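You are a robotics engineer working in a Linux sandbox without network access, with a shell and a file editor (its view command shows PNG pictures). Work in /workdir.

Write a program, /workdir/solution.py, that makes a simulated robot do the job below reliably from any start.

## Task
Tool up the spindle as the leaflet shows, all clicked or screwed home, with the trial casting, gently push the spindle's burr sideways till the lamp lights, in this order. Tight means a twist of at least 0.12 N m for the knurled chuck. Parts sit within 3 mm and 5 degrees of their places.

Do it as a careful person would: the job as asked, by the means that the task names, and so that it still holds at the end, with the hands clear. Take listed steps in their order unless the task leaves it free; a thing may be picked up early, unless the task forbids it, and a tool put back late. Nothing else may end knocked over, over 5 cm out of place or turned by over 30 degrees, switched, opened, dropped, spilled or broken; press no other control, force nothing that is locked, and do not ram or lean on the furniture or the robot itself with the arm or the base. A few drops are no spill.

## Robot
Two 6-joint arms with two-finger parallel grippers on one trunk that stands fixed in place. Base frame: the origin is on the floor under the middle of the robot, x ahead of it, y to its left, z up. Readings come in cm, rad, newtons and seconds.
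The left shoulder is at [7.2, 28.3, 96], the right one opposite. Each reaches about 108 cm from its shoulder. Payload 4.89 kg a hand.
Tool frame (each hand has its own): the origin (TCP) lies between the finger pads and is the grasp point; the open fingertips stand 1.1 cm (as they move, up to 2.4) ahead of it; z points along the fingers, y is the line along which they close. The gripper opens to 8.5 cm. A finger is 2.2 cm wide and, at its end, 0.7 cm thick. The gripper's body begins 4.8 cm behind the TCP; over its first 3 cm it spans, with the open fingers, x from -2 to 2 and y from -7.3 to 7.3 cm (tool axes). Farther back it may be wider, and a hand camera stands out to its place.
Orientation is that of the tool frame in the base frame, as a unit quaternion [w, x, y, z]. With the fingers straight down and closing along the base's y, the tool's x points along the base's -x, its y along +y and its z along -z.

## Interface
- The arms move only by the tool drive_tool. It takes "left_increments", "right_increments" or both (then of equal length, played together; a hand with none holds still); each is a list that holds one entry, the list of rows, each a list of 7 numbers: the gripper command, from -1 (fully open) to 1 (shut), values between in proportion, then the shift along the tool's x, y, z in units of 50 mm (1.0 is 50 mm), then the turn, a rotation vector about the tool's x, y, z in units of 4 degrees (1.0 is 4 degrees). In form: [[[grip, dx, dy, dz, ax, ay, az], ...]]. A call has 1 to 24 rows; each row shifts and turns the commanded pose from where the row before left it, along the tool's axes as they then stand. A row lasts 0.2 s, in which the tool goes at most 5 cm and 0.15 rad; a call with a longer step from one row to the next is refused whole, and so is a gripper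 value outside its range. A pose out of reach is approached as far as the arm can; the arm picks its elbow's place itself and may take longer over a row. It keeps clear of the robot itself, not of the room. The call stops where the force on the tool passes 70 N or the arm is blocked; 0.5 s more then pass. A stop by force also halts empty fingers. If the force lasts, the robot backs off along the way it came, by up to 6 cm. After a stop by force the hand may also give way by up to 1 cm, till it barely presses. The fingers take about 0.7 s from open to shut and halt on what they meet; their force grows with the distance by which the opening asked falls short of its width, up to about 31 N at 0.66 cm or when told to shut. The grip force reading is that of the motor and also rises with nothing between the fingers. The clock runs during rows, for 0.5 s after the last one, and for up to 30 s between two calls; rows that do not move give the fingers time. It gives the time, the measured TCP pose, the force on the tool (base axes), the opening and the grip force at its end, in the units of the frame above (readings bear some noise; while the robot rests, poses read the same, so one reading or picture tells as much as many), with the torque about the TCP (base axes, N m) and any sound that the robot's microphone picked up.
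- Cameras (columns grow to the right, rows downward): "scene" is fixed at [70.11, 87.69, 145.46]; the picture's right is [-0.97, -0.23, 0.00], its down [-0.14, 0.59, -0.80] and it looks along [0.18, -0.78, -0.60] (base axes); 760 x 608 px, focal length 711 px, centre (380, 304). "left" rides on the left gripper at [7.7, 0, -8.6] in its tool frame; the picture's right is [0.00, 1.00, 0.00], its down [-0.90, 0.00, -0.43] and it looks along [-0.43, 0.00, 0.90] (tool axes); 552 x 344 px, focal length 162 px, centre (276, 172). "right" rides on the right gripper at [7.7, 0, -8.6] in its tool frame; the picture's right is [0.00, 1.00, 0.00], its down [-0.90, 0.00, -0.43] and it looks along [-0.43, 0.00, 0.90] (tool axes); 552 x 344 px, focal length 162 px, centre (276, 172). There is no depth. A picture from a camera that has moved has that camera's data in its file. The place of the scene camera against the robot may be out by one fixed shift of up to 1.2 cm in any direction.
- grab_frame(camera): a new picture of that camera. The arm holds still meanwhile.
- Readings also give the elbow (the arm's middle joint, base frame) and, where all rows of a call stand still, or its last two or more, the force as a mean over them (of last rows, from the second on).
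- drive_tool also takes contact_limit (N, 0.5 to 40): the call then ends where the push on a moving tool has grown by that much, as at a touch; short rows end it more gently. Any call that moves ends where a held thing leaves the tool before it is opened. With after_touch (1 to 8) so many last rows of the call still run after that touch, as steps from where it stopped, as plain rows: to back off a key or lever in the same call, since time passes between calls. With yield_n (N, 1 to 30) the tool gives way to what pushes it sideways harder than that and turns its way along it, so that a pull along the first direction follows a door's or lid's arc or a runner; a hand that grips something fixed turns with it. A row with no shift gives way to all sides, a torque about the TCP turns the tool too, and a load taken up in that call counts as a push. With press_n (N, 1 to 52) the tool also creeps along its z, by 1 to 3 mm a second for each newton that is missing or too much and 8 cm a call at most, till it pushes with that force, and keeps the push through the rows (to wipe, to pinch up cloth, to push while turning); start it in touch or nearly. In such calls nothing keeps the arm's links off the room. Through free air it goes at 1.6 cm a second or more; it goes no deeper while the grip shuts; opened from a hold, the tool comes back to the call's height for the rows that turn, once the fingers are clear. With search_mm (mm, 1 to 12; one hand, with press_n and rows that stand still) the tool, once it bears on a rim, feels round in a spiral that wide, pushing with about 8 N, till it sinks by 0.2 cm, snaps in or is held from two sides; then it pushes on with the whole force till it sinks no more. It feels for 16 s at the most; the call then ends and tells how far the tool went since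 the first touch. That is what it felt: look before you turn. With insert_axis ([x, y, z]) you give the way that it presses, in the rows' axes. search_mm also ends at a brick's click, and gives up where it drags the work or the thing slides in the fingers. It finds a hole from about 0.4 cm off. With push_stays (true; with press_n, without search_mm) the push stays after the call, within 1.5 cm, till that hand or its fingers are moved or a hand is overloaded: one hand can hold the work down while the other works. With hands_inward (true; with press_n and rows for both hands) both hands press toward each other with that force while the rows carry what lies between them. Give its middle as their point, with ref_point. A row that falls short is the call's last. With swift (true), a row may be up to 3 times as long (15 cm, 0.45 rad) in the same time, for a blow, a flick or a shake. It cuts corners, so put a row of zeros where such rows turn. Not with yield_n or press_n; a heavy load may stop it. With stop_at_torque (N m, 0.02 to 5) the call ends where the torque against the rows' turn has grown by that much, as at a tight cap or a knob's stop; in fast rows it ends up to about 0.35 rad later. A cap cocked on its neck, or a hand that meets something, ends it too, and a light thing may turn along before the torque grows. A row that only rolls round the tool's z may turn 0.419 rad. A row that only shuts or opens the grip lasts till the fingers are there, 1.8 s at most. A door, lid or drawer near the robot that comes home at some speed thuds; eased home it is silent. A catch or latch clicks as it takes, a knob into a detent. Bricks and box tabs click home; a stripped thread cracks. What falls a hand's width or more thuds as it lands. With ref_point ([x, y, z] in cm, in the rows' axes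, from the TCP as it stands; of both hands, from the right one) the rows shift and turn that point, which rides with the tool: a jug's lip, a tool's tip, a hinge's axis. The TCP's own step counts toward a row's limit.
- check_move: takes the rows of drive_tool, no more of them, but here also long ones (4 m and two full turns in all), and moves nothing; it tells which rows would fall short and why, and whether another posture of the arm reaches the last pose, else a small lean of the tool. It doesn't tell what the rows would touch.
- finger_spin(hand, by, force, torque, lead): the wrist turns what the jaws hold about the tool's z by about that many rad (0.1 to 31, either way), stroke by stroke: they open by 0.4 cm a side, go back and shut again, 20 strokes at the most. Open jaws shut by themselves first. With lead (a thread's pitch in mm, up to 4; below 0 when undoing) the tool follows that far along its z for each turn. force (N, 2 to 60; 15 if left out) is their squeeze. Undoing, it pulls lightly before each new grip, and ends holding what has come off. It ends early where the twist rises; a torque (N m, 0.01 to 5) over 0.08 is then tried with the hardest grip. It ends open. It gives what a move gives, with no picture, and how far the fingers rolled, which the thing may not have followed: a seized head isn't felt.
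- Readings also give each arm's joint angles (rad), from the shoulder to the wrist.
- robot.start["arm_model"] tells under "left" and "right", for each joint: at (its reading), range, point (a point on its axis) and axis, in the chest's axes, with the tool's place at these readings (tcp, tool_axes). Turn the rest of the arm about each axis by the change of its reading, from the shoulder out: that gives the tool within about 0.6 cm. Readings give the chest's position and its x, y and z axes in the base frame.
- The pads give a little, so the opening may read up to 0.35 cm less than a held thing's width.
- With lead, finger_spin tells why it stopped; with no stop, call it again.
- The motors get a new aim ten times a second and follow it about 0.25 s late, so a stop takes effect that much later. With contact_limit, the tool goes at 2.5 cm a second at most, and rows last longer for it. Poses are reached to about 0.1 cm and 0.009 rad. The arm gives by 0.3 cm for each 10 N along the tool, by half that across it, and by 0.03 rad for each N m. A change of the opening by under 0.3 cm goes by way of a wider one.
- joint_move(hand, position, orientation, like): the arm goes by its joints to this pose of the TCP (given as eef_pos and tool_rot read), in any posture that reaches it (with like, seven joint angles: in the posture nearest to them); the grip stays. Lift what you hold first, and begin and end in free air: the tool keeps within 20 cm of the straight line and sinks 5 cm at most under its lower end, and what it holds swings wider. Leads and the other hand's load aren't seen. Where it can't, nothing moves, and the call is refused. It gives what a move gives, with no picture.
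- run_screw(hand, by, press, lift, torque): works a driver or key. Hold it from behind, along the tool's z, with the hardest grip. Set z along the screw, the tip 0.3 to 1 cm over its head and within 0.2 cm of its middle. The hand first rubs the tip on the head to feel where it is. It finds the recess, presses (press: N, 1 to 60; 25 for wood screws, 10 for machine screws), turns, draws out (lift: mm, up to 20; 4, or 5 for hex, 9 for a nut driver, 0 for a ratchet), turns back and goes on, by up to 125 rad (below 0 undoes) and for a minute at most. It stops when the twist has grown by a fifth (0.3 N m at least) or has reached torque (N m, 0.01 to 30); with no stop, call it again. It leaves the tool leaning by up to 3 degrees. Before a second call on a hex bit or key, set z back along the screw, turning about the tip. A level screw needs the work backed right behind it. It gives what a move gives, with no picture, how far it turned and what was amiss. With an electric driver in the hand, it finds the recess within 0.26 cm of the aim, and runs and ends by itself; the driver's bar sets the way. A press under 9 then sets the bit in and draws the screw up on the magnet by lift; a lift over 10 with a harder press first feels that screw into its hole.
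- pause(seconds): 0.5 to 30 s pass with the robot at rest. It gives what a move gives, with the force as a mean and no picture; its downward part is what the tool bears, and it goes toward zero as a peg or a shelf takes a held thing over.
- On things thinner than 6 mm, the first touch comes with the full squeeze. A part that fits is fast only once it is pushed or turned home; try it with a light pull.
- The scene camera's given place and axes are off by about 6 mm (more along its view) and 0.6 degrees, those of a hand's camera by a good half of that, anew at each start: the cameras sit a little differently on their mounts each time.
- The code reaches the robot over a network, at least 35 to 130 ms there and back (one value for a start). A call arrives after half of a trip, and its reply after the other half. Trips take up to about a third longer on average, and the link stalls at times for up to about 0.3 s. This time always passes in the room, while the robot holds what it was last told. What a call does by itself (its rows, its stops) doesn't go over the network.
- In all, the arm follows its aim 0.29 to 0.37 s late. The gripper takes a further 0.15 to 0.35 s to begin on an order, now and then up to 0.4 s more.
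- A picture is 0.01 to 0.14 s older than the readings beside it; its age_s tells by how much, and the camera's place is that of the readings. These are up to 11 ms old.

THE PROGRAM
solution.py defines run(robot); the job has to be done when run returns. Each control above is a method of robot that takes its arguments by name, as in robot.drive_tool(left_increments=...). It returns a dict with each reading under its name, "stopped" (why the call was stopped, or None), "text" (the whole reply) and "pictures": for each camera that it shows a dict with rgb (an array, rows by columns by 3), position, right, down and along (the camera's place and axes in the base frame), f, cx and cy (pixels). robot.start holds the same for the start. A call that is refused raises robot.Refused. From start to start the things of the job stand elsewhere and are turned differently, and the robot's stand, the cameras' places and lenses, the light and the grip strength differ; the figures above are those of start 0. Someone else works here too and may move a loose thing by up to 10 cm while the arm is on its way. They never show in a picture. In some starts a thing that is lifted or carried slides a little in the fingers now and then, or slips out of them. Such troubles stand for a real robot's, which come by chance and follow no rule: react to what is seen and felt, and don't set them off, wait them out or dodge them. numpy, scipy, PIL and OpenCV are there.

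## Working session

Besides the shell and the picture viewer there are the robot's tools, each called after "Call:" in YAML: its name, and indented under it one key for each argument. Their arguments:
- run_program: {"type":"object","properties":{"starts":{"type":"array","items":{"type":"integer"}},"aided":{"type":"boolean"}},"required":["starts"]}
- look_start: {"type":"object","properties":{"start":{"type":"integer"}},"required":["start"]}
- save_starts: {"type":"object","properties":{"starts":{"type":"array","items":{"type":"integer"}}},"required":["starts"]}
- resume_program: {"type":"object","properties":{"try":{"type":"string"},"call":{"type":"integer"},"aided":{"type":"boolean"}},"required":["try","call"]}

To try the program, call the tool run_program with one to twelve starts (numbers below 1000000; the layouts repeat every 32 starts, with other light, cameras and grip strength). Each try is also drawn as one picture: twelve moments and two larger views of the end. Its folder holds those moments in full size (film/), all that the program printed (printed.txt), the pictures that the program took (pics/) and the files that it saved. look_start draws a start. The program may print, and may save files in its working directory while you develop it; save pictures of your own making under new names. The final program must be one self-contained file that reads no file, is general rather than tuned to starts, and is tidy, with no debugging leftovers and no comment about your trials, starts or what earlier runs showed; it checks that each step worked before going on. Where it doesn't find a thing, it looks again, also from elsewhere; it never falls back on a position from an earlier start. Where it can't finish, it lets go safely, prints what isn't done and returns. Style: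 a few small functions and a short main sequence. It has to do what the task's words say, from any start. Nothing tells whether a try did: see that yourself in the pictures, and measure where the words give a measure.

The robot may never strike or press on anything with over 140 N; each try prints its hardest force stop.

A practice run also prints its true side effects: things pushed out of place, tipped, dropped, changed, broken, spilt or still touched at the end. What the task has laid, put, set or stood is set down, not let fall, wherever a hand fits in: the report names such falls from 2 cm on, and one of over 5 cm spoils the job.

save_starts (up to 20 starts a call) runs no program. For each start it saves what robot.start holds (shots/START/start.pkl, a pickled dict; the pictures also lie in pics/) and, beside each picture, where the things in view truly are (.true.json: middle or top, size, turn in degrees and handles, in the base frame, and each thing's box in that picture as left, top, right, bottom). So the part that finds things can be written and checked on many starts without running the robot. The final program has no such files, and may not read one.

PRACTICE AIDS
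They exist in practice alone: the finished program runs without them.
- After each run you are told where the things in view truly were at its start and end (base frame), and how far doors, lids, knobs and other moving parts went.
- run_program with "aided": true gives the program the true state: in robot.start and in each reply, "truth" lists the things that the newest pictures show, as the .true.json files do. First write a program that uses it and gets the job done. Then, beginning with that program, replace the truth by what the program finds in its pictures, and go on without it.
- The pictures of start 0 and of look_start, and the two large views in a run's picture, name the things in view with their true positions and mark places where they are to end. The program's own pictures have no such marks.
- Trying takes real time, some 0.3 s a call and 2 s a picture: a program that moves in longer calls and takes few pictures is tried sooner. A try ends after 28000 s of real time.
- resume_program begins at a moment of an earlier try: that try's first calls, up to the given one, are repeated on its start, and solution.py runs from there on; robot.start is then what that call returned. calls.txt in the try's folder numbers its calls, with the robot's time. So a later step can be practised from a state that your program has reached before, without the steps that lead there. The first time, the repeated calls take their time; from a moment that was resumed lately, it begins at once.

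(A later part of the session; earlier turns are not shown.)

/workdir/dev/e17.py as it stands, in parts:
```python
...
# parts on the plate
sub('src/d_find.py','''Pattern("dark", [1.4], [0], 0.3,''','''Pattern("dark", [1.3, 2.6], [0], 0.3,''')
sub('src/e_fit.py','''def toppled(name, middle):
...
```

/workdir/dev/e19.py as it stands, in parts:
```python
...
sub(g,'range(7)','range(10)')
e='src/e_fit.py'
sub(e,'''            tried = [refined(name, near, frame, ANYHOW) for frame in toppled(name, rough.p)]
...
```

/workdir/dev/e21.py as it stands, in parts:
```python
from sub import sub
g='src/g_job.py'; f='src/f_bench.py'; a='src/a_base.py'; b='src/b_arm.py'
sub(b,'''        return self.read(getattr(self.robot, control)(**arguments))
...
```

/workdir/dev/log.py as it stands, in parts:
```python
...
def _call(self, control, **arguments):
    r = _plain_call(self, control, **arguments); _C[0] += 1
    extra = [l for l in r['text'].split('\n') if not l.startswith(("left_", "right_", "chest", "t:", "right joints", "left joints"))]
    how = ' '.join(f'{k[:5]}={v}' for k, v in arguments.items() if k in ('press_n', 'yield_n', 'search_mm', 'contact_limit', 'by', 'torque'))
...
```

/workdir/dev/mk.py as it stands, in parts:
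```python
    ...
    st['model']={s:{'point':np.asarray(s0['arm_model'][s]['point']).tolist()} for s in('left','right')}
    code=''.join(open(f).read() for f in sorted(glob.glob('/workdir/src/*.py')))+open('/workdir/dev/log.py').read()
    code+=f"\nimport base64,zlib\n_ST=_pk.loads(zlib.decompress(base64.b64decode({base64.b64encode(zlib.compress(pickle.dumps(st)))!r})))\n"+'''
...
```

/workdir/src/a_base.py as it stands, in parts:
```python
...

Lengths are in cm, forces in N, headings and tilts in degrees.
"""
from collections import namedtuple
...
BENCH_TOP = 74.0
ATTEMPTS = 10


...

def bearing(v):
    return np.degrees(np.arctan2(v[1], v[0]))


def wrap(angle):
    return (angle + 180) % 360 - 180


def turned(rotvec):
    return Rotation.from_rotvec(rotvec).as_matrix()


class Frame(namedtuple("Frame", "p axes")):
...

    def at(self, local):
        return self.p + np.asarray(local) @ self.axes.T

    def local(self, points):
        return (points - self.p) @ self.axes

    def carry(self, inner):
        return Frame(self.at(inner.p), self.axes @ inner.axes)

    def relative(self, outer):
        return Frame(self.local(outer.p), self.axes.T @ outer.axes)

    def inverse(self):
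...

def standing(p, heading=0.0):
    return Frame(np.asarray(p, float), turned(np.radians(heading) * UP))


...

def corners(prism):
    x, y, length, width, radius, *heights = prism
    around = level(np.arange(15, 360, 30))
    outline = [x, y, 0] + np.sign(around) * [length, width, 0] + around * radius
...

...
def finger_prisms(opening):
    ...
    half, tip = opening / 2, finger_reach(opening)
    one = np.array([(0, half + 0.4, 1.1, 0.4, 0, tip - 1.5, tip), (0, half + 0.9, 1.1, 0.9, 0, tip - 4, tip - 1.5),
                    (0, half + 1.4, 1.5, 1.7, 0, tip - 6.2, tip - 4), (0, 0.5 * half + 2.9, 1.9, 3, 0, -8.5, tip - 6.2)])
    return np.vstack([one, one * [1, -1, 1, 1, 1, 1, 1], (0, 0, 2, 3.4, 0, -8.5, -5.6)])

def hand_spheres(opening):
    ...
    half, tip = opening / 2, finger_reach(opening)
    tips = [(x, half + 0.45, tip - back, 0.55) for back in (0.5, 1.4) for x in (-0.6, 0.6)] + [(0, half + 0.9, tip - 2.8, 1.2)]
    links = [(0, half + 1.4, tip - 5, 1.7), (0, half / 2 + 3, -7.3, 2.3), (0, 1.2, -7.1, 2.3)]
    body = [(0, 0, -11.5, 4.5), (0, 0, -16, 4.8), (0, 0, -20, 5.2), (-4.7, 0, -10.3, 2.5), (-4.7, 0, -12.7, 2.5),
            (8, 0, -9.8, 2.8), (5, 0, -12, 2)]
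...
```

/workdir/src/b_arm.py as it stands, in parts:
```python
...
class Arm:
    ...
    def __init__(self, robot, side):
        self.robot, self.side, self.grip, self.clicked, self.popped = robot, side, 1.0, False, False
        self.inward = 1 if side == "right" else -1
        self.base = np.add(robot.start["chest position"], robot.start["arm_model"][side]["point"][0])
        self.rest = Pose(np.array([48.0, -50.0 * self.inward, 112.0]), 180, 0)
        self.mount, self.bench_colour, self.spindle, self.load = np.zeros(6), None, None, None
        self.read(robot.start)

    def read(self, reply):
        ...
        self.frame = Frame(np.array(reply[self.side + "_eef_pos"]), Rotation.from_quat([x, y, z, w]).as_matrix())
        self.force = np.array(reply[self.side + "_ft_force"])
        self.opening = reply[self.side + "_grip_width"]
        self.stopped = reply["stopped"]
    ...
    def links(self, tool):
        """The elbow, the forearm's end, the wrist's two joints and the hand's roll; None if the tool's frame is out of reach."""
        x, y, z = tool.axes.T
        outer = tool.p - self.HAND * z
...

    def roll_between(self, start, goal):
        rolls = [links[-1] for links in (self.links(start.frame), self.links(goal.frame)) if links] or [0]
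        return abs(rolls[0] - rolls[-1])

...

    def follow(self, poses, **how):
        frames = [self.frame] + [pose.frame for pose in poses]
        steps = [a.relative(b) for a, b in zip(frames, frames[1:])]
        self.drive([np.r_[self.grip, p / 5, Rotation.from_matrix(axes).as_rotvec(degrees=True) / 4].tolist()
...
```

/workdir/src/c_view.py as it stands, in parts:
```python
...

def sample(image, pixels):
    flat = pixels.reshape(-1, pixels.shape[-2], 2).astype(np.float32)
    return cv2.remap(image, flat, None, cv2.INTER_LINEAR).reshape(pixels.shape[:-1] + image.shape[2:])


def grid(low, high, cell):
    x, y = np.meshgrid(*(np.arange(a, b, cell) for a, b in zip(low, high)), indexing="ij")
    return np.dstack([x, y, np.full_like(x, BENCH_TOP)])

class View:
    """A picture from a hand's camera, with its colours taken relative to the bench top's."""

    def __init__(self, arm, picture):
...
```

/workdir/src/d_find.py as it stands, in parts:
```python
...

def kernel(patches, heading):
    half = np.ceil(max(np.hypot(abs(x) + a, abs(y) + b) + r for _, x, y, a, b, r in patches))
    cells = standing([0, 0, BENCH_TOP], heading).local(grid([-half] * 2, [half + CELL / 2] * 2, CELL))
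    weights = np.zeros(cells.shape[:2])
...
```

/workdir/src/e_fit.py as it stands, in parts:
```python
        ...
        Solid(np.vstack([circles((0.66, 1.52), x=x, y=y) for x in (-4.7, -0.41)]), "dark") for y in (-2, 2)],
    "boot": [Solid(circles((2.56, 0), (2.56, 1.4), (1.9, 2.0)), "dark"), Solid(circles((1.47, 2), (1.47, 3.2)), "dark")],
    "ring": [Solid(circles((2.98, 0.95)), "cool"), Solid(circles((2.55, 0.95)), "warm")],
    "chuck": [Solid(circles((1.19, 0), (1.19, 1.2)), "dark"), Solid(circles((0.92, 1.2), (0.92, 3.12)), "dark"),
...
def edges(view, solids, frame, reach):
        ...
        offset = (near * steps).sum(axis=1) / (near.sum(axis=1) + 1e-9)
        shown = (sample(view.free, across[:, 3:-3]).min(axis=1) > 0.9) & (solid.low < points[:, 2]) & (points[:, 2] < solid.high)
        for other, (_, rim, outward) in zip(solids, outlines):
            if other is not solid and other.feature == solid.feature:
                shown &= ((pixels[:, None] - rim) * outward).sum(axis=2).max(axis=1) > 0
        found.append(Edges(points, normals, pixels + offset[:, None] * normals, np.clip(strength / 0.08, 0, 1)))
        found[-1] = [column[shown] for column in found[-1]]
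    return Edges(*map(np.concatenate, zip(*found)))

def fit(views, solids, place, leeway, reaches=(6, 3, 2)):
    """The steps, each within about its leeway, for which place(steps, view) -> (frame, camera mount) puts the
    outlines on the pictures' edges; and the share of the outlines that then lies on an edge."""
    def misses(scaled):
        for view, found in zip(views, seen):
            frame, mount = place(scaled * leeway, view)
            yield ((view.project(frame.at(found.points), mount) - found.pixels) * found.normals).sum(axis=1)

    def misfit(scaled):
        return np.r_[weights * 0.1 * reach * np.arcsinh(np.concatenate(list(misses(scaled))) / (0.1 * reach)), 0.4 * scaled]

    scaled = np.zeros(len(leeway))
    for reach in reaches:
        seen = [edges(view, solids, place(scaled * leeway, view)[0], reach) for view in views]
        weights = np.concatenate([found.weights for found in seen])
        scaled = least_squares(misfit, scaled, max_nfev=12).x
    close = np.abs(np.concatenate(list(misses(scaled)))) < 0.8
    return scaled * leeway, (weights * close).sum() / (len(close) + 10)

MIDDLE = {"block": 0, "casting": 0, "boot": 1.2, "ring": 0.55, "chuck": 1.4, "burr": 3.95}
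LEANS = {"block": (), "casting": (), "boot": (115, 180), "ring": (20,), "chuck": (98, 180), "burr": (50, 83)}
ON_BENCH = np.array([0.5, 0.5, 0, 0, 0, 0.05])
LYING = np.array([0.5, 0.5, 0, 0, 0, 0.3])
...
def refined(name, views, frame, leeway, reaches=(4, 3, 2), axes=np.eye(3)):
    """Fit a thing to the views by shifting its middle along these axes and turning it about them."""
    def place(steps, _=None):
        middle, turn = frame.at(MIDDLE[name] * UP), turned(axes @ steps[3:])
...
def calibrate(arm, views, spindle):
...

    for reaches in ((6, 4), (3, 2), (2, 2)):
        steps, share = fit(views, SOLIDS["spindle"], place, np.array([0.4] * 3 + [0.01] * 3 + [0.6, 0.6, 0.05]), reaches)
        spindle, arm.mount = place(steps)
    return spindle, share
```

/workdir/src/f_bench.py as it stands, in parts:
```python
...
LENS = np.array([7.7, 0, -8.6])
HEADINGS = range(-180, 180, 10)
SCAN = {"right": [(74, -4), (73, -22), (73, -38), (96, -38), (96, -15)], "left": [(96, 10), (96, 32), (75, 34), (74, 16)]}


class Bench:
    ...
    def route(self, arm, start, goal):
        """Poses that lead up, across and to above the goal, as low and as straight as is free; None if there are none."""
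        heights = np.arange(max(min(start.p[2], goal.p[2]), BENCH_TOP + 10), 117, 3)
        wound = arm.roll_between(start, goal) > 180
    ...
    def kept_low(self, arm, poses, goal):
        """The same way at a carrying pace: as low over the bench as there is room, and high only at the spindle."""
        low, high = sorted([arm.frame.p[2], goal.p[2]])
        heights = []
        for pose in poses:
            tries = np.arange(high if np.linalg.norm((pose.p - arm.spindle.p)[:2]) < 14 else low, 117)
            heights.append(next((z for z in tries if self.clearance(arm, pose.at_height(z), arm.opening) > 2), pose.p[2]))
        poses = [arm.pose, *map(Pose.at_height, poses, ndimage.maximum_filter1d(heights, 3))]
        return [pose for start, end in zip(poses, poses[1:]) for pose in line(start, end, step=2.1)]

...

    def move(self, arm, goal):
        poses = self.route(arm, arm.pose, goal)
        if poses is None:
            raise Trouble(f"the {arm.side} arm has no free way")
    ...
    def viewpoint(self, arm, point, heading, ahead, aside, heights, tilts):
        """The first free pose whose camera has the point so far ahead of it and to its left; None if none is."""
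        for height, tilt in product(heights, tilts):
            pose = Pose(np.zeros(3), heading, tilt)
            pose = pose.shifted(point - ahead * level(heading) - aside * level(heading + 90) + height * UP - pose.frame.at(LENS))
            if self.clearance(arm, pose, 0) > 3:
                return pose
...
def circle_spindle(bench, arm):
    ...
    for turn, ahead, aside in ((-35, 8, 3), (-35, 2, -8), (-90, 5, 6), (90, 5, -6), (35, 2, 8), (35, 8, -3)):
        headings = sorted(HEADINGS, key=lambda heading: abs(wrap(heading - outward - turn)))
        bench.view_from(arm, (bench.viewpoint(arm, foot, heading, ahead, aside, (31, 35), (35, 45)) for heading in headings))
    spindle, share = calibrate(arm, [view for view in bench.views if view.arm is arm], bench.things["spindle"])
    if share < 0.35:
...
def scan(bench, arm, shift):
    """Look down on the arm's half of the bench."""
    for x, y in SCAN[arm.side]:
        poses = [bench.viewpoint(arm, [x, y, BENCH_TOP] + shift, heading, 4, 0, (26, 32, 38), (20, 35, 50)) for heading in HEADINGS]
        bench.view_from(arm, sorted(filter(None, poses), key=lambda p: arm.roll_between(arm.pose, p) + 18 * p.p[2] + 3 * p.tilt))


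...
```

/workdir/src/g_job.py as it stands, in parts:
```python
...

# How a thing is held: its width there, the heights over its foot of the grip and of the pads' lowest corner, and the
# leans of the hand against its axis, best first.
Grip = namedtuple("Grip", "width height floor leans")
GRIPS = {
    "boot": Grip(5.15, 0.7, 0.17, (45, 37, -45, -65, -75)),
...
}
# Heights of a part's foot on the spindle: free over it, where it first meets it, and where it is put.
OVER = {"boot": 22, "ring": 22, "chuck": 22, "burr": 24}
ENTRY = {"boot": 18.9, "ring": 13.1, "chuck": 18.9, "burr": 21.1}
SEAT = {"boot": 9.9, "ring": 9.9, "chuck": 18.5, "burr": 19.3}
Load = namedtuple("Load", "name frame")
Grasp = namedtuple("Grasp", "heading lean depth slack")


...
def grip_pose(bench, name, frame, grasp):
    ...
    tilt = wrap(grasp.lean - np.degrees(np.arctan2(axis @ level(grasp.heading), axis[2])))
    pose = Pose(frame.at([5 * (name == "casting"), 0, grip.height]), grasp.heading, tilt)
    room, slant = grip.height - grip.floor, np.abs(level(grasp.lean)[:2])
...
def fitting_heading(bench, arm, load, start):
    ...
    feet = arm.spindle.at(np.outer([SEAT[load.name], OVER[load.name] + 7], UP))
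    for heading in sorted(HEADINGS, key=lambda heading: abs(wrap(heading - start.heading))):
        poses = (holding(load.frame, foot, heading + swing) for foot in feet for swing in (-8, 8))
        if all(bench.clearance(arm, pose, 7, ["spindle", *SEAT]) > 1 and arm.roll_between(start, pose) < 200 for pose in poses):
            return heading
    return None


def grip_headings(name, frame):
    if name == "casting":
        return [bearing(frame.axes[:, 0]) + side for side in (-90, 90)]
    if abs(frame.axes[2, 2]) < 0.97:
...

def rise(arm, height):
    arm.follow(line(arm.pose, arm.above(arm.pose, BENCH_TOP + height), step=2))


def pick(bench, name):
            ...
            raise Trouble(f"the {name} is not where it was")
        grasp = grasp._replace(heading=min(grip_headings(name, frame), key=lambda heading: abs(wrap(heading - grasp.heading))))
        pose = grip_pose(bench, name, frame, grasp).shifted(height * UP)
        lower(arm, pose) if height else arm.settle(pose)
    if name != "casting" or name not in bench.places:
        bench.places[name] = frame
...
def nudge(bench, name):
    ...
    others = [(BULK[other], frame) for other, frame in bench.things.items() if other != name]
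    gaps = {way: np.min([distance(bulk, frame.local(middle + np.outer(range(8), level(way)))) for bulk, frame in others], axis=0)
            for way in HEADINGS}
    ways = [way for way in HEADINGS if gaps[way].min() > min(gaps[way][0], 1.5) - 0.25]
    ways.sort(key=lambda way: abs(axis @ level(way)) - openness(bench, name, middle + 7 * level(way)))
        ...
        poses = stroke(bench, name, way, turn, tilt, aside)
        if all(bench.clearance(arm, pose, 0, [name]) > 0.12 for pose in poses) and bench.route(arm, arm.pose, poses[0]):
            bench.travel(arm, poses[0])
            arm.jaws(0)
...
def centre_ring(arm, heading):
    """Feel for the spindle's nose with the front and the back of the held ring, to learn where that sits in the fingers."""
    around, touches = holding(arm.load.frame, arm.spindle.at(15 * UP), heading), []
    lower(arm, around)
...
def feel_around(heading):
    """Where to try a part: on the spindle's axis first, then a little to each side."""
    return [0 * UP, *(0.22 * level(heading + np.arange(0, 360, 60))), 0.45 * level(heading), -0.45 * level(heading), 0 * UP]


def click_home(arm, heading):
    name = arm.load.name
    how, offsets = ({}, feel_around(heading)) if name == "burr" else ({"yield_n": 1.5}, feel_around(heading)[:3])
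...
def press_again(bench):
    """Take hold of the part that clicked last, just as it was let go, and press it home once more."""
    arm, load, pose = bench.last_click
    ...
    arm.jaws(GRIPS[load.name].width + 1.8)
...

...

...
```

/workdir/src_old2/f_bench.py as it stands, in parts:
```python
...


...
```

```bash
cd /workdir && cat > /tmp/ed2.py <<'EOF'
import sys; sys.path.insert(0,'/workdir/dev')
from sub import sub
A,B,C,D,E,F,G=('src/'+n for n in('a_base.py','b_arm.py','c_view.py','d_find.py','e_fit.py','f_bench.py','g_job.py'))
sub(A,'''Lengths are in cm, forces in N, headings and tilts in degrees.
''','''The hand cameras find the things by fitting their outlines; the parts are seated by feel, and each step is checked by
its click, its twist or the lamp. The main sequence is in run(), at the end.

Lengths are in cm, forces in N, headings and tilts in degrees.
''')
sub(A,'''def bearing(v):
''','''def bearing(v):
    """The heading of a vector."""
''')
sub(A,'''def wrap(angle):
''','''def wrap(angle):
    """The same angle, between -180 and 180."""
''')
sub(A,'''    def at(self, local):
''','''    def at(self, local):
        """Where points given in this frame lie."""
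''')
sub(A,'''    def local(self, points):
''','''    def local(self, points):
        """Points as seen from this frame."""
''')
sub(A,'''    def carry(self, inner):
''','''    def carry(self, inner):
        """Where a frame given in this one lies."""
''')
sub(A,'''    def relative(self, outer):
''','''    def relative(self, outer):
        """Another frame as seen from this one."""
''')
sub(A,'''def standing(p, heading=0.0):
''','''def standing(p, heading=0.0):
    """The frame of an upright thing with its foot at this point."""
''')
sub(A,'''def corners(prism):
''','''def corners(prism):
    """Points around the prism's bottom and top."""
''')
sub(A,'''    one = np.array([(0, half + 0.4, 1.1, 0.4, 0, tip - 1.5, tip), (0, half + 0.9, 1.1, 0.9, 0, tip - 4, tip - 1.5),
                    (0, half + 1.4, 1.5, 1.7, 0, tip - 6.2, tip - 4), (0, 0.5 * half + 2.9, 1.9, 3, 0, -8.5, tip - 6.2)])
''','''    one = np.array([(0, half + 0.4, 1.1, 0.4, 0, tip - 1.5, tip), (0, half + 0.9, 1.1, 0.9, 0, tip - 4, tip - 1.5),
                    (0, half + 1.4, 1.5, 1.7, 0, tip - 6.2, tip - 4), (0, half / 2 + 2.9, 1.9, 3, 0, -8.5, tip - 6.2)])
''')
sub(A,'''    tips = [(x, half + 0.45, tip - back, 0.55) for back in (0.5, 1.4) for x in (-0.6, 0.6)] + [(0, half + 0.9, tip - 2.8, 1.2)]
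''','''    tips = [(x, half + 0.45, tip - back, 0.55) for back in (0.5, 1.4) for x in (-0.6, 0.6)]
    tips += [(0, half + 0.9, tip - 2.8, 1.2)]
''')
sub(B,'''        self.robot, self.side, self.grip, self.clicked, self.popped = robot, side, 1.0, False, False
''','''        self.robot, self.side = robot, side
''')
sub(B,'''        self.mount, self.bench_colour, self.spindle, self.load = np.zeros(6), None, None, None
''','''        self.grip, self.load = 1.0, None
        self.clicked = self.popped = False
        # Learnt from the pictures: the error of the camera's place, and the bench top and the spindle as it sees them.
        self.mount, self.bench_colour, self.spindle = np.zeros(6), None, None
''')
sub(B,'''        self.force = np.array(reply[self.side + "_ft_force"])
''','')
sub(B,'''        """The elbow, the forearm's end, the wrist's two joints and the hand's roll; None if the tool's frame is out of reach."""
''','''        """The elbow, the forearm's end, the wrist's two joints and the hand's roll; None if out of reach."""
''')
sub(B,'''    def roll_between(self, start, goal):
''','''    def roll_between(self, start, goal):
        """How far the last joint turns from one pose to the other."""
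''')
sub(B,'''    def follow(self, poses, **how):
''','''    def follow(self, poses, **how):
        """Go through these poses, one to a row."""
''')
sub(C,'''def sample(image, pixels):
''','''def sample(image, pixels):
    """The image's values at these pixels, interpolated."""
''')
sub(C,'''def grid(low, high, cell):
''','''def grid(low, high, cell):
    """Evenly spaced points at the bench top's height."""
''')
sub(C,'''    """A picture from a hand's camera, with its colours taken relative to the bench top's."""
''','''    """A picture from a hand's camera, as colour features relative to the bench top; free masks out the fingers."""
''')
sub(D,'''def kernel(patches, heading):
''','''def kernel(patches, heading):
    """A pattern at this heading as a filter for the map."""
''')
sub(E,'''    "boot": [Solid(circles((2.56, 0), (2.56, 1.4), (1.9, 2.0)), "dark"), Solid(circles((1.47, 2), (1.47, 3.2)), "dark")],
''','''    "boot": [Solid(circles((2.56, 0), (2.56, 1.4), (1.9, 2)), "dark"), Solid(circles((1.47, 2), (1.47, 3.2)), "dark")],
''')
sub(E,'''        shown = (sample(view.free, across[:, 3:-3]).min(axis=1) > 0.9) & (solid.low < points[:, 2]) & (points[:, 2] < solid.high)
''','''        shown = sample(view.free, across[:, 3:-3]).min(axis=1) > 0.9
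        shown &= (solid.low < points[:, 2]) & (points[:, 2] < solid.high)
''')
sub(E,'''        found.append(Edges(points, normals, pixels + offset[:, None] * normals, np.clip(strength / 0.08, 0, 1)))
        found[-1] = [column[shown] for column in found[-1]]
''','''        columns = points, normals, pixels + offset[:, None] * normals, np.clip(strength / 0.08, 0, 1)
        found.append([column[shown] for column in columns])
''')
sub(E,'''    """The steps, each within about its leeway, for which place(steps, view) -> (frame, camera mount) puts the
    outlines on the pictures' edges; and the share of the outlines that then lies on an edge."""
    def misses(scaled):
        for view, found in zip(views, seen):
            frame, mount = place(scaled * leeway, view)
            yield ((view.project(frame.at(found.points), mount) - found.pixels) * found.normals).sum(axis=1)

    def misfit(scaled):
        return np.r_[weights * 0.1 * reach * np.arcsinh(np.concatenate(list(misses(scaled))) / (0.1 * reach)), 0.4 * scaled]
''','''    """The steps, each within about its leeway, for which place(steps) -> (frame, camera mount) puts the outlines
    on the pictures' edges; and the share of the outlines that then lies on an edge."""
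    def misses(scaled):
        frame, mount = place(scaled * leeway)
        return np.concatenate([((view.project(frame.at(found.points), mount) - found.pixels) * found.normals).sum(axis=1)
                               for view, found in zip(views, seen)])

    def misfit(scaled):
        return np.r_[weights * 0.1 * reach * np.arcsinh(misses(scaled) / (0.1 * reach)), 0.4 * scaled]
'''.replace('''        return np.concatenate([((view.project(frame.at(found.points), mount) - found.pixels) * found.normals).sum(axis=1)
                               for view, found in zip(views, seen)])
''','''        return np.vstack([(view.project(frame.at(found.points), mount) - found.pixels) * found.normals
                          for view, found in zip(views, seen)]).sum(axis=1)
'''))
sub(E,'place(scaled * leeway, view)[0]','place(scaled * leeway)[0]')
sub(E,'np.abs(np.concatenate(list(misses(scaled)))) < 0.8','np.abs(misses(scaled)) < 0.8')
sub(E,'def place(steps, _=None):','def place(steps):',2)
sub(E,'''MIDDLE = {"block"''','''# The height of a thing's middle, and the leans at which it may come to rest when it has fallen.
MIDDLE = {"block"''')
sub(E,'''ON_BENCH = np''','''# How far a fit may shift a thing along x, y and z, and turn it about them (rad).
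ON_BENCH = np''')
sub(E,'''    for reaches in ((6, 4), (3, 2), (2, 2)):
        steps, share = fit(views, SOLIDS["spindle"], place, np.array([0.4] * 3 + [0.01] * 3 + [0.6, 0.6, 0.05]), reaches)
''','''    leeway = np.array([0.4] * 3 + [0.01] * 3 + [0.6, 0.6, 0.05])
    for reaches in ((6, 4), (3, 2), (2, 2)):
        steps, share = fit(views, SOLIDS["spindle"], place, leeway, reaches)
''')
sub(F,'''SCAN = {"right": [(74, -4), (73, -22), (73, -38), (96, -38), (96, -15)], "left": [(96, 10), (96, 32), (75, 34), (74, 16)]}
''','''# Points to look at, which between them cover each arm's half of the bench.
SCAN = {"right": [(74, -4), (73, -22), (73, -38), (96, -38), (96, -15)],
        "left": [(96, 10), (96, 32), (75, 34), (74, 16)]}
''')
sub(F,'''        """Poses that lead up, across and to above the goal, as low and as straight as is free; None if there are none."""
''','''        """Poses that lead up and across to above the goal, as low and as straight as is free; None if none do."""
''')
sub(F,'''        low, high = sorted([arm.frame.p[2], goal.p[2]])
        heights = []
        for pose in poses:
            tries = np.arange(high if np.linalg.norm((pose.p - arm.spindle.p)[:2]) < 14 else low, 117)
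            heights.append(next((z for z in tries if self.clearance(arm, pose.at_height(z), arm.opening) > 2), pose.p[2]))
''','''        low, high = sorted([arm.frame.p[2], goal.p[2]])
        heights = []
        for pose in poses:
            tries = np.arange(high if np.linalg.norm((pose.p - arm.spindle.p)[:2]) < 14 else low, 117)
            free = (z for z in tries if self.clearance(arm, pose.at_height(z), arm.opening) > 2)
            heights.append(next(free, pose.p[2]))
''')
sub(F,'''    def move(self, arm, goal):
''','''    def move(self, arm, goal):
        """Take the arm to this pose by a free way, coming down on it with care."""
''')
sub(F,'''        for height, tilt in product(heights, tilts):
            pose = Pose(np.zeros(3), heading, tilt)
            pose = pose.shifted(point - ahead * level(heading) - aside * level(heading + 90) + height * UP - pose.frame.at(LENS))
''','''        below = point - ahead * level(heading) - aside * level(heading + 90)
        for height, tilt in product(heights, tilts):
            pose = Pose(np.zeros(3), heading, tilt)
            pose = pose.shifted(below + height * UP - pose.frame.at(LENS))
''')
sub(F,'''        bench.view_from(arm, (bench.viewpoint(arm, foot, heading, ahead, aside, (31, 35), (35, 45)) for heading in headings))
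''','''        poses = (bench.viewpoint(arm, foot, heading, ahead, aside, (31, 35), (35, 45)) for heading in headings)
        bench.view_from(arm, poses)
''')
sub(F,'''    """Look down on the arm's half of the bench."""
    for x, y in SCAN[arm.side]:
        poses = [bench.viewpoint(arm, [x, y, BENCH_TOP] + shift, heading, 4, 0, (26, 32, 38), (20, 35, 50)) for heading in HEADINGS]
        bench.view_from(arm, sorted(filter(None, poses), key=lambda p: arm.roll_between(arm.pose, p) + 18 * p.p[2] + 3 * p.tilt))
''','''    """Look down on the arm's half of the bench, from as near and with as little turning as may be."""
    def cost(pose):
        return arm.roll_between(arm.pose, pose) + 18 * pose.p[2] + 3 * pose.tilt

    for x, y in SCAN[arm.side]:
        point = [x, y, BENCH_TOP] + shift
        poses = [bench.viewpoint(arm, point, heading, 4, 0, (26, 32, 38), (20, 35, 50)) for heading in HEADINGS]
        bench.view_from(arm, sorted(filter(None, poses), key=cost))
''')
sub(G,'''# How a thing is held: its width there, the heights over its foot of the grip and of the pads' lowest corner, and the
# leans of the hand against its axis, best first.
''','''# How a thing is held: its width there, the heights over its foot of the grip and of the pads' lowest corner, and the
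# leans of the hand against its axis, best first. The casting is held by its boss.
BOSS = 5.0
''')
sub(G,'[5 * (name == "casting"), 0, grip.height]','[BOSS * (name == "casting"), 0, grip.height]')
sub(G,'.at([5, 0, 0.6])','.at([BOSS, 0, 0.6])')
sub(G,'''        poses = (holding(load.frame, foot, heading + swing) for foot in feet for swing in (-8, 8))
        if all(bench.clearance(arm, pose, 7, ["spindle", *SEAT]) > 1 and arm.roll_between(start, pose) < 200 for pose in poses):
''','''        poses = (holding(load.frame, foot, heading + swing) for foot in feet for swing in (-8, 8))
        if all(bench.clearance(arm, pose, 7, ["spindle", *SEAT]) > 1 and arm.roll_between(start, pose) < 200
               for pose in poses):
''')
sub(G,'''def grip_headings(name, frame):
''','''def grip_headings(name, frame):
    """The headings from which the jaws close square on the thing."""
''')
sub(G,'''        grasp = grasp._replace(heading=min(grip_headings(name, frame), key=lambda heading: abs(wrap(heading - grasp.heading))))
''','''        grasp = grasp._replace(heading=nearest_to(grasp.heading, grip_headings(name, frame))[0])
''')
sub(G,'''        lower(arm, pose) if height else arm.settle(pose)
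''','''        if height:
            lower(arm, pose)
    arm.settle(pose)
''')
sub(G,'sorted(HEADINGS, key=lambda heading: abs(wrap(heading - start.heading)))','nearest_to(start.heading)')
sub(G,'''    to_lamp = bearing(arm.spindle.axes[:, 0])
    for heading in sorted(HEADINGS, key=lambda heading: abs(wrap(heading - to_lamp))):
        if bench.clearance(arm, pushing(arm, heading, 5), 4) > 2.2 and bench.route(arm, arm.pose, pushing(arm, heading, 5)):
            break
    bench.travel(arm, pushing(arm, heading, 5))
''','''    for heading in nearest_to(bearing(arm.spindle.axes[:, 0])):
        ready = pushing(arm, heading, 5)
        if bench.clearance(arm, ready, 4) > 2.2 and bench.route(arm, arm.pose, ready):
            break
    bench.travel(arm, ready)
''')
sub(F,'''        headings = sorted(HEADINGS, key=lambda heading: abs(wrap(heading - outward - turn)))
''','''        headings = nearest_to(outward + turn)
''')
sub(F,'''HEADINGS = range(-180, 180, 10)
''','')
sub(A,'''ATTEMPTS = 10
''','''HEADINGS = range(-180, 180, 10)
ATTEMPTS = 10
''')
sub(A,'''def turned(rotvec):
''','''def nearest_to(heading, headings=HEADINGS):
    """The headings, those nearest to this one first."""
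    return sorted(headings, key=lambda other: abs(wrap(other - heading)))


def turned(rotvec):
''')
sub(G,'''def rise(arm, height):
''','''def rise(arm, height):
    """Go straight up to this height over the bench."""
''')
sub(G,'''    gaps = {way: np.min([distance(bulk, frame.local(middle + np.outer(range(8), level(way)))) for bulk, frame in others], axis=0)
            for way in HEADINGS}
''','''    tracks = {way: middle + np.outer(range(8), level(way)) for way in HEADINGS}
    gaps = {way: np.min([distance(bulk, frame.local(tracks[way])) for bulk, frame in others], axis=0) for way in tracks}
''')
sub(G,'''        if all(bench.clearance(arm, pose, 0, [name]) > 0.12 for pose in poses) and bench.route(arm, arm.pose, poses[0]):
''','''        free = all(bench.clearance(arm, pose, 0, [name]) > 0.12 for pose in poses)
        if free and bench.route(arm, arm.pose, poses[0]):
''')
sub(G,'''    """Feel for the spindle's nose with the front and the back of the held ring, to learn where that sits in the fingers."""
''','''    """Feel for the spindle's nose with the held ring's front and back, to learn where the ring sits in the fingers."""
''')
sub(G,'''    return [0 * UP, *(0.22 * level(heading + np.arange(0, 360, 60))), 0.45 * level(heading), -0.45 * level(heading), 0 * UP]


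def click_home(arm, heading):
''','''    near, far = 0.22 * level(heading + np.arange(0, 360, 60)), 0.45 * level(heading + np.array([0, 180]))
    return [0 * UP, *near, *far, 0 * UP]


def click_home(arm, heading):
    """Let the held part down on the spindle and press it till it clicks."""
''')
sub(G,'''    arm, load, pose = bench.last_click
''','''    arm, load, pose = bench.last_click
    empty_hands(bench)
''')
sub(G,'''    pixels = view.project(arm.spindle.at([7.4, -0.8, 3.6] + circles(''','''    pixels = view.project(arm.spindle.at(LAMP + circles(''')
sub(G,'''# Heights of a part's foot on the spindle: free over it, where it first meets it, and where it is put.
OVER = {"boot": 22, "ring": 22, "chuck": 22, "burr": 24}
ENTRY = {"boot": 18.9, "ring": 13.1, "chuck": 18.9, "burr": 21.1}
SEAT = {"boot": 9.9, "ring": 9.9, "chuck": 18.5, "burr": 19.3}
''','''# Heights of a part's foot on the spindle: free over it, where it first meets it, and where it is put.
OVER = {"boot": 22, "ring": 22, "chuck": 22, "burr": 24}
ENTRY = {"boot": 18.9, "ring": 13.1, "chuck": 18.9, "burr": 21.1}
SEAT = {"boot": 9.9, "ring": 9.9, "chuck": 18.5, "burr": 19.3}
# In the spindle's frame: the middles of the seated chuck's knurl, of the seated burr's ball and of the lamp.
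KNURL, BALL, LAMP = 20.6 * UP, 23.3 * UP, np.array([7.4, -0.8, 3.6])
''')
sub(G,'arm.spindle.at(20.6 * UP)','arm.spindle.at(KNURL)')
sub(G,'arm.spindle.at(23.3 * UP)','arm.spindle.at(BALL)')
sub(G,'''        bench.screwed += arm.call("finger_spin", hand=arm.side, by=20, force=15, torque=0.18, lead=1.25)["fingers rolled"]
''','''        reply = arm.call("finger_spin", hand=arm.side, by=20, force=15, torque=0.18, lead=1.25)
        bench.screwed += reply["fingers rolled"]
''')
sub(G,'''def run(robot):
''','''def run(robot):
    """Do the steps in the leaflet's order, then take the hands clear."""
''')
# the dev hook keeps its own force reading
sub('dev/log.py','''    r = _plain_call(self, control, **arguments); _C[0] += 1
''','''    r = _plain_call(self, control, **arguments); _C[0] += 1; self.force = np.array(r[self.side + '_ft_force'])
''')
EOF
python /tmp/ed2.py; awk 'length>120 {print FILENAME": "FNR": "length}' src/*.py; cat src/*.py > solution.py; wc -l solution.py; cd dev; time python fake.py 0 5 11 2>&1 | tail; python t25.py | tail -1
```

```text
1195 solution.py
0 934 9.3 ['boot r20/45/2', 'ring r30/45/2', 'chuck l-30/45/2', 'burr l10/10/2', 'casting l263/0/2'] ok
5 1014 9.4 ['boot r30/45/2', 'ring r0/37/2', 'chuck r0/45/2', 'burr l-40/10/2', 'casting l40/0/2'] ok
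11 1020 10.1 ['boot r20/45/2', 'ring l-80/45/2', 'chuck r10/45/2', 'burr r30/10/2', 'casting l27/0/2'] ok
0.42565623 [ 79.9  -14.87  74.56] [0.83 0.55 0.12]
real	0m30.260s
user	0m29.989s
sys	0m0.216s
```

Call:
run_program:
  starts: [100,101,102,103,104,105,106,107,108,109,110,111]
  aided: false

```text
start 100: the program ran to its end; ended at 533 s after 211 calls; force stops 0; side effects: none; picture: runs/046_start100/film.png
truly, at the start (base frame, cm): rubber boot middle [72.0, -26.1, 75.6], turned -24.0 degrees; clamp ring middle [90.1, -3.7, 74.5], turned -95.0 degrees; knurled chuck middle [79.1, -32.5, 75.6], turned 74.0 degrees; round burr middle [85.1, -24.0, 76.4], turned 161.0 degrees; trial casting middle [86.1, 22.9, 76.3], turned -116.0 degrees; test spindle middle [75.0, -2.0, 79.4], turned -90.0 degrees; test spindle nose middle [75.0, -2.0, 88.5], turned to 0.0 degrees (shut -4.0, open 4.0); test spindle gimbal middle [75.0, -2.0, 84.6], turned to 0.0 degrees (shut -4.0, open 4.0); barrel burr middle [86.5, -35.0, 76.8], turned -90.0 degrees; tapered burr middle [86.5, -27.0, 76.9], turned -90.0 degrees
truly, at the end (base frame, cm): rubber boot middle [75.0, -2.0, 85.5], turned 6.0 degrees; clamp ring middle [75.0, -2.0, 84.5], turned -95.0 degrees; knurled chuck middle [75.0, -2.0, 93.5], turned 118.0 degrees; round burr middle [75.0, -2.0, 95.7], turned 161.0 degrees; trial casting middle [86.1, 22.9, 76.3], turned -116.0 degrees; test spindle middle [75.0, -2.0, 79.4], turned -90.0 degrees
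truly, parts that move: test spindle nose turns from -4 (shut) to 4 (open) degrees: 0 at the start, -0.4 to 0.2 on the way, 0 at the end; test spindle gimbal turns from -4 (shut) to 4 (open) degrees: 0 at the start, -0.2 to 1.1 on the way, -0.1 at the end

start 101: the program ran to its end; ended at 657 s after 236 calls; force stops 0; side effects: none; picture: runs/046_start101/film.png
truly, at the start (base frame, cm): rubber boot middle [77.5, -16.7, 75.6], turned -59.0 degrees; clamp ring middle [92.2, 5.1, 74.5], turned -7.0 degrees; knurled chuck middle [98.5, 2.1, 75.6], turned -174.0 degrees; round burr middle [78.0, 2.4, 76.4], turned 5.0 degrees; trial casting middle [81.6, 44.6, 76.3], turned -50.0 degrees; test spindle middle [80.0, 18.0, 79.4], turned -90.0 degrees; test spindle nose middle [80.0, 18.0, 88.5], turned to 0.0 degrees (shut -4.0, open 4.0); test spindle gimbal middle [80.0, 18.0, 84.6], turned to 0.0 degrees (shut -4.0, open 4.0); barrel burr middle [91.5, -15.0, 76.8], turned -90.0 degrees; tapered burr middle [91.5, -7.0, 76.9], turned -90.0 degrees
truly, at the end (base frame, cm): rubber boot middle [80.0, 18.0, 85.5], turned -31.0 degrees; clamp ring middle [91.4, 4.1, 74.5], turned -12.0 degrees; knurled chuck middle [98.5, 2.1, 75.6], turned -174.0 degrees; round burr middle [78.0, 2.4, 76.4], turned 5.0 degrees; trial casting middle [81.6, 44.6, 76.3], turned -50.0 degrees; test spindle middle [80.0, 18.0, 79.4], turned -90.0 degrees; barrel burr middle [91.5, -15.0, 76.8], turned -90.0 degrees; tapered burr middle [91.5, -7.0, 76.9], turned -90.0 degrees
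truly, parts that move: test spindle nose turns from -4 (shut) to 4 (open) degrees: 0 at the start, 0 to 0 on the way, 0 at the end; test spindle gimbal turns from -4 (shut) to 4 (open) degrees: 0 at the start, 0 to 0 on the way, 0 at the end
Not done, because the right arm has no free way: click the ring home, screw the chuck tight, click the burr home, push the burr till the lamp lights, put the casting back.

start 102: the program ran to its end; ended at 542 s after 214 calls; force stops 0; side effects: none; picture: runs/046_start102/film.png
truly, at the start (base frame, cm): rubber boot middle [71.7, -35.3, 75.6], turned -40.0 degrees; clamp ring middle [93.5, 2.3, 74.5], turned -124.0 degrees; knurled chuck middle [93.7, -15.1, 75.6], turned -132.0 degrees; round burr middle [63.9, -5.7, 76.4], turned 78.0 degrees; trial casting middle [81.9, 30.2, 76.3], turned 27.0 degrees; test spindle middle [75.0, 8.0, 79.4], turned -90.0 degrees; test spindle nose middle [75.0, 8.0, 88.5], turned to 0.0 degrees (shut -4.0, open 4.0); barrel burr middle [86.5, -25.0, 76.8], turned -90.0 degrees; tapered burr middle [86.5, -17.0, 76.9], turned -90.0 degrees
truly, at the end (base frame, cm): rubber boot middle [75.0, 8.0, 85.5], turned 0.0 degrees; clamp ring middle [75.0, 8.0, 84.5], turned -117.0 degrees; knurled chuck middle [75.0, 8.0, 93.5], turned -110.0 degrees; round burr middle [75.0, 8.0, 95.7], turned 88.0 degrees; trial casting middle [82.0, 30.2, 76.3], turned 27.0 degrees; test spindle middle [75.0, 8.0, 79.4], turned -90.0 degrees
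truly, parts that move: test spindle nose turns from -4 (shut) to 4 (open) degrees: 0 at the start, -0.1 to 0.3 on the way, -0 at the end; test spindle gimbal turns from -4 (shut) to 4 (open) degrees: 0 at the start, -0.3 to 1.1 on the way, 1.1 at the end

start 103: the program ran to its end; ended at 535 s after 216 calls; force stops 0; side effects: none; picture: runs/046_start103/film.png
truly, at the start (base frame, cm): rubber boot middle [76.9, -21.0, 75.6], turned -50.0 degrees; clamp ring middle [95.5, 1.4, 74.5], turned 107.0 degrees; knurled chuck middle [77.1, -8.6, 75.6], turned -15.0 degrees; round burr middle [77.3, -2.4, 76.4], turned -37.0 degrees; trial casting middle [79.9, 40.0, 76.3], turned -88.0 degrees; test spindle middle [80.0, 13.0, 79.4], turned -90.0 degrees; test spindle nose middle [80.0, 13.0, 88.5], turned to 0.0 degrees (shut -4.0, open 4.0); test spindle gimbal middle [80.0, 13.0, 84.6], turned to 0.0 degrees (shut -4.0, open 4.0)
truly, at the end (base frame, cm): rubber boot middle [80.0, 13.0, 85.5], turned -25.0 degrees; clamp ring middle [80.0, 13.0, 84.5], turned 112.0 degrees; knurled chuck middle [80.0, 13.0, 93.5], turned 8.0 degrees; round burr middle [80.0, 13.0, 95.7], turned -37.0 degrees; trial casting middle [80.0, 39.9, 76.3], turned -88.0 degrees; test spindle middle [80.0, 13.0, 79.4], turned -90.0 degrees
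truly, parts that move: test spindle nose turns from -4 (shut) to 4 (open) degrees: 0 at the start, -0.3 to 0.3 on the way, 0 at the end; test spindle gimbal turns from -4 (shut) to 4 (open) degrees: 0 at the start, -0.2 to 1.2 on the way, -0 at the end

start 104: the program ran to its end; ended at 1139 s after 525 calls; force stops 0; side effects: none; picture: runs/046_start104/film.png
truly, at the start (base frame, cm): rubber boot middle [75.5, -35.3, 75.6], turned 144.0 degrees; clamp ring middle [76.0, -14.9, 74.5], turned 43.0 degrees; knurled chuck middle [67.4, -12.7, 75.6], turned 113.0 degrees; round burr middle [90.8, -11.4, 76.4], turned -15.0 degrees; trial casting middle [79.3, 35.3, 76.3], turned -13.0 degrees; test spindle middle [75.0, 8.0, 79.4], turned -90.0 degrees; test spindle nose middle [75.0, 8.0, 88.5], turned to 0.0 degrees (shut -4.0, open 4.0)
truly, at the end (base frame, cm): rubber boot middle [75.0, 8.0, 85.5], turned 167.0 degrees; clamp ring middle [75.0, 8.0, 84.5], turned 45.0 degrees; knurled chuck middle [75.0, 8.0, 93.5], turned 138.0 degrees; round burr middle [75.0, 8.0, 95.7], turned -103.0 degrees; trial casting middle [79.7, 21.2, 77.5], turned 137.0 degrees; test spindle middle [75.0, 8.0, 79.4], turned -90.0 degrees
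truly, parts that move: test spindle nose turns from -4 (shut) to 4 (open) degrees: 0 at the start, -0.1 to 0.2 on the way, -0 at the end; test spindle gimbal turns from -4 (shut) to 4 (open) degrees: 0 at the start, -0.4 to 0.3 on the way, 0 at the end
Not done, because the casting was not found: push the burr till the lamp lights, put the casting back.

start 105: the program ran to its end; ended at 657 s after 251 calls; force stops 0; side effects: none; picture: runs/046_start105/film.png
truly, at the start (base frame, cm): rubber boot middle [88.2, 14.2, 75.6], turned -172.0 degrees; clamp ring middle [76.1, -9.0, 74.5], turned 151.0 degrees; knurled chuck middle [76.7, 1.0, 75.6], turned -19.0 degrees; round burr middle [85.9, -26.0, 76.4], turned -136.0 degrees; trial casting middle [73.0, 41.3, 76.3], turned -161.0 degrees; test spindle middle [75.0, 18.0, 79.4], turned -90.0 degrees; test spindle nose middle [75.0, 18.0, 88.5], turned to 0.0 degrees (shut -4.0, open 4.0); test spindle gimbal middle [75.0, 18.0, 84.6], turned to 0.0 degrees (shut -4.0, open 4.0); barrel burr middle [86.5, -15.0, 76.8], turned -90.0 degrees; tapered burr middle [86.5, -7.0, 76.9], turned -90.0 degrees
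truly, at the end (base frame, cm): rubber boot middle [75.0, 18.0, 85.5], turned -163.0 degrees; clamp ring middle [75.0, 18.0, 84.5], turned -179.0 degrees; knurled chuck middle [75.0, 18.0, 93.5], turned 10.0 degrees; round burr middle [75.0, 18.0, 95.7], turned -96.0 degrees; trial casting middle [73.1, 41.6, 76.3], turned -161.0 degrees; test spindle middle [75.0, 18.0, 79.4], turned -90.0 degrees
truly, parts that move: test spindle nose turns from -4 (shut) to 4 (open) degrees: 0 at the start, -0.4 to 0.2 on the way, 0 at the end; test spindle gimbal turns from -4 (shut) to 4 (open) degrees: 0 at the start, -0.3 to 1 on the way, -0.1 at the end

start 106: the program ran to its end; ended at 581 s after 218 calls; force stops 0; side effects: none; picture: runs/046_start106/film.png
truly, at the start (base frame, cm): rubber boot middle [92.0, 24.8, 75.6], turned -168.0 degrees; clamp ring middle [92.9, 14.8, 74.5], turned -16.0 degrees; knurled chuck middle [76.0, -29.8, 75.6], turned 31.0 degrees; round burr middle [70.4, -11.9, 76.4], turned -145.0 degrees; trial casting middle [74.8, 40.0, 76.3], turned -13.0 degrees; test spindle middle [75.0, 18.0, 79.4], turned -90.0 degrees; test spindle nose middle [75.0, 18.0, 88.5], turned to 0.0 degrees (shut -4.0, open 4.0); barrel burr middle [86.5, -15.0, 76.8], turned -90.0 degrees
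truly, at the end (base frame, cm): rubber boot middle [75.0, 18.0, 85.5], turned -168.0 degrees; clamp ring middle [75.0, 18.0, 84.5], turned -16.0 degrees; knurled chuck middle [75.0, 18.0, 93.5], turned 74.0 degrees; round burr middle [75.0, 18.0, 95.7], turned -145.0 degrees; trial casting middle [74.8, 39.9, 76.3], turned -13.0 degrees; test spindle middle [75.0, 18.0, 79.4], turned -90.0 degrees
truly, parts that move: test spindle nose turns from -4 (shut) to 4 (open) degrees: 0 at the start, -0.2 to 0.3 on the way, -0 at the end; test spindle gimbal turns from -4 (shut) to 4 (open) degrees: 0 at the start, 0 to 0 on the way, 0 at the end

start 107: the program ran to its end; ended at 573 s after 217 calls; force stops 0; side effects: none; picture: runs/046_start107/film.png
truly, at the start (base frame, cm): rubber boot middle [65.3, -21.5, 75.6], turned 112.0 degrees; clamp ring middle [90.5, -7.1, 74.5], turned -36.0 degrees; knurled chuck middle [70.3, -35.4, 75.6], turned 90.0 degrees; round burr middle [83.1, -10.7, 76.4], turned -42.0 degrees; trial casting middle [81.6, 33.4, 76.3], turned 117.0 degrees; test spindle middle [75.0, -2.0, 79.4], turned -90.0 degrees; test spindle nose middle [75.0, -2.0, 88.5], turned to 0.0 degrees (shut -4.0, open 4.0)
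truly, at the end (base frame, cm): rubber boot middle [75.0, -2.0, 85.5], turned 142.0 degrees; clamp ring middle [75.0, -2.0, 84.5], turned -35.0 degrees; knurled chuck middle [75.0, -2.0, 93.5], turned 136.0 degrees; round burr middle [75.0, -2.0, 95.7], turned -22.0 degrees; trial casting middle [81.6, 33.4, 76.3], turned 117.0 degrees; test spindle middle [75.0, -2.0, 79.4], turned -90.0 degrees
truly, parts that move: test spindle nose turns from -4 (shut) to 4 (open) degrees: 0 at the start, -0.1 to 0.3 on the way, -0 at the end; test spindle gimbal turns from -4 (shut) to 4 (open) degrees: 0 at the start, -0.4 to 0.4 on the way, 0 at the end

start 108: the program ran to its end; ended at 567 s after 215 calls; force stops 0; side effects: none; picture: runs/046_start108/film.png
truly, at the start (base frame, cm): rubber boot middle [96.9, 2.6, 75.6], turned 167.0 degrees; clamp ring middle [75.0, -25.5, 74.5], turned -16.0 degrees; knurled chuck middle [71.6, -36.3, 75.6], turned 13.0 degrees; round burr middle [90.2, -14.3, 76.4], turned 171.0 degrees; trial casting middle [81.0, 42.3, 76.3], turned -126.0 degrees; test spindle middle [80.0, 3.0, 79.4], turned -90.0 degrees; test spindle nose middle [80.0, 3.0, 88.5], turned to 0.0 degrees (shut -4.0, open 4.0)
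truly, at the end (base frame, cm): rubber boot middle [80.0, 3.0, 85.5], turned 167.0 degrees; clamp ring middle [80.0, 3.0, 84.5], turned 14.0 degrees; knurled chuck middle [80.0, 3.0, 93.5], turned 63.0 degrees; round burr middle [80.0, 3.0, 95.7], turned -169.0 degrees; trial casting middle [80.6, 42.5, 76.3], turned -126.0 degrees; test spindle middle [80.0, 3.0, 79.4], turned -90.0 degrees
truly, parts that move: test spindle nose turns from -4 (shut) to 4 (open) degrees: 0 at the start, -0.2 to 0.2 on the way, -0 at the end; test spindle gimbal turns from -4 (shut) to 4 (open) degrees: 0 at the start, -0.3 to 1.2 on the way, 1.2 at the end

start 109: the program ran to its end; ended at 668 s after 260 calls; force stops 0; side effects: none; picture: runs/046_start109/film.png
truly, at the start (base frame, cm): rubber boot middle [67.4, -32.1, 75.6], turned 91.0 degrees; clamp ring middle [89.7, 5.6, 74.5], turned -173.0 degrees; knurled chuck middle [93.0, -12.3, 75.6], turned -8.0 degrees; round burr middle [83.7, -37.4, 76.4], turned -156.0 degrees; trial casting middle [84.1, 23.0, 76.3], turned -35.0 degrees; test spindle middle [75.0, -2.0, 79.4], turned -90.0 degrees; test spindle nose middle [75.0, -2.0, 88.5], turned to 0.0 degrees (shut -4.0, open 4.0)
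truly, at the end (base frame, cm): rubber boot middle [75.0, -2.0, 85.5], turned 112.0 degrees; clamp ring middle [75.0, -2.0, 84.5], turned 166.0 degrees; knurled chuck middle [75.0, -2.0, 93.5], turned 11.0 degrees; round burr middle [75.0, -2.0, 95.7], turned -146.0 degrees; trial casting middle [84.1, 22.8, 76.3], turned -35.0 degrees; test spindle middle [75.0, -2.0, 79.4], turned -90.0 degrees
truly, parts that move: test spindle nose turns from -4 (shut) to 4 (open) degrees: 0 at the start, -0.3 to 0.3 on the way, -0 at the end; test spindle gimbal turns from -4 (shut) to 4 (open) degrees: 0 at the start, -0.2 to 0.2 on the way, -0 at the end

start 110: the program ran to its end; ended at 561 s after 218 calls; force stops 0; side effects: none; picture: runs/046_start110/film.png
truly, at the start (base frame, cm): rubber boot middle [100.0, -6.5, 75.6], turned 103.0 degrees; clamp ring middle [82.0, -41.6, 74.5], turned -143.0 degrees; knurled chuck middle [77.3, -21.6, 75.6], turned -164.0 degrees; round burr middle [93.8, -6.7, 76.4], turned -84.0 degrees; trial casting middle [84.8, 26.5, 76.3], turned 166.0 degrees; test spindle middle [80.0, 3.0, 79.4], turned -90.0 degrees; test spindle nose middle [80.0, 3.0, 88.5], turned to 0.0 degrees (shut -4.0, open 4.0); test spindle gimbal middle [80.0, 3.0, 84.6], turned to 0.0 degrees (shut -4.0, open 4.0)
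truly, at the end (base frame, cm): rubber boot middle [80.0, 3.0, 85.5], turned 103.0 degrees; clamp ring middle [80.0, 3.0, 84.5], turned -102.0 degrees; knurled chuck middle [80.0, 3.0, 93.5], turned -128.0 degrees; round burr middle [80.0, 3.0, 95.7], turned -65.0 degrees; trial casting middle [84.7, 26.5, 76.3], turned 165.0 degrees; test spindle middle [80.0, 3.0, 79.4], turned -90.0 degrees
truly, parts that move: test spindle nose turns from -4 (shut) to 4 (open) degrees: 0 at the start, -0.3 to 0.2 on the way, -0 at the end; test spindle gimbal turns from -4 (shut) to 4 (open) degrees: 0 at the start, -0.3 to 1.1 on the way, -0 at the end

start 111: the program ran to its end; ended at 551 s after 214 calls; force stops 0; side effects: none; picture: runs/046_start111/film.png
truly, at the start (base frame, cm): rubber boot middle [79.0, -21.6, 75.6], turned -101.0 degrees; clamp ring middle [72.2, -35.4, 74.5], turned -140.0 degrees; knurled chuck middle [86.5, -5.7, 75.6], turned 98.0 degrees; round burr middle [99.9, -9.2, 76.4], turned -106.0 degrees; trial casting middle [74.5, 32.0, 76.3], turned -16.0 degrees; test spindle middle [75.0, -2.0, 79.4], turned -90.0 degrees; test spindle nose middle [75.0, -2.0, 88.5], turned to 0.0 degrees (shut -4.0, open 4.0)
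truly, at the end (base frame, cm): rubber boot middle [75.0, -2.0, 85.5], turned -71.0 degrees; clamp ring middle [75.0, -2.0, 84.5], turned -100.0 degrees; knurled chuck middle [75.0, -2.0, 93.5], turned 104.0 degrees; round burr middle [75.0, -2.0, 95.7], turned -86.0 degrees; trial casting middle [74.6, 31.9, 76.3], turned -15.0 degrees; test spindle middle [75.0, -2.0, 79.4], turned -90.0 degrees
truly, parts that move: test spindle nose turns from -4 (shut) to 4 (open) degrees: 0 at the start, -0.3 to 0.3 on the way, -0 at the end; test spindle gimbal turns from -4 (shut) to 4 (open) degrees: 0 at the start, -0.5 to 1.1 on the way, 1.1 at the end
```

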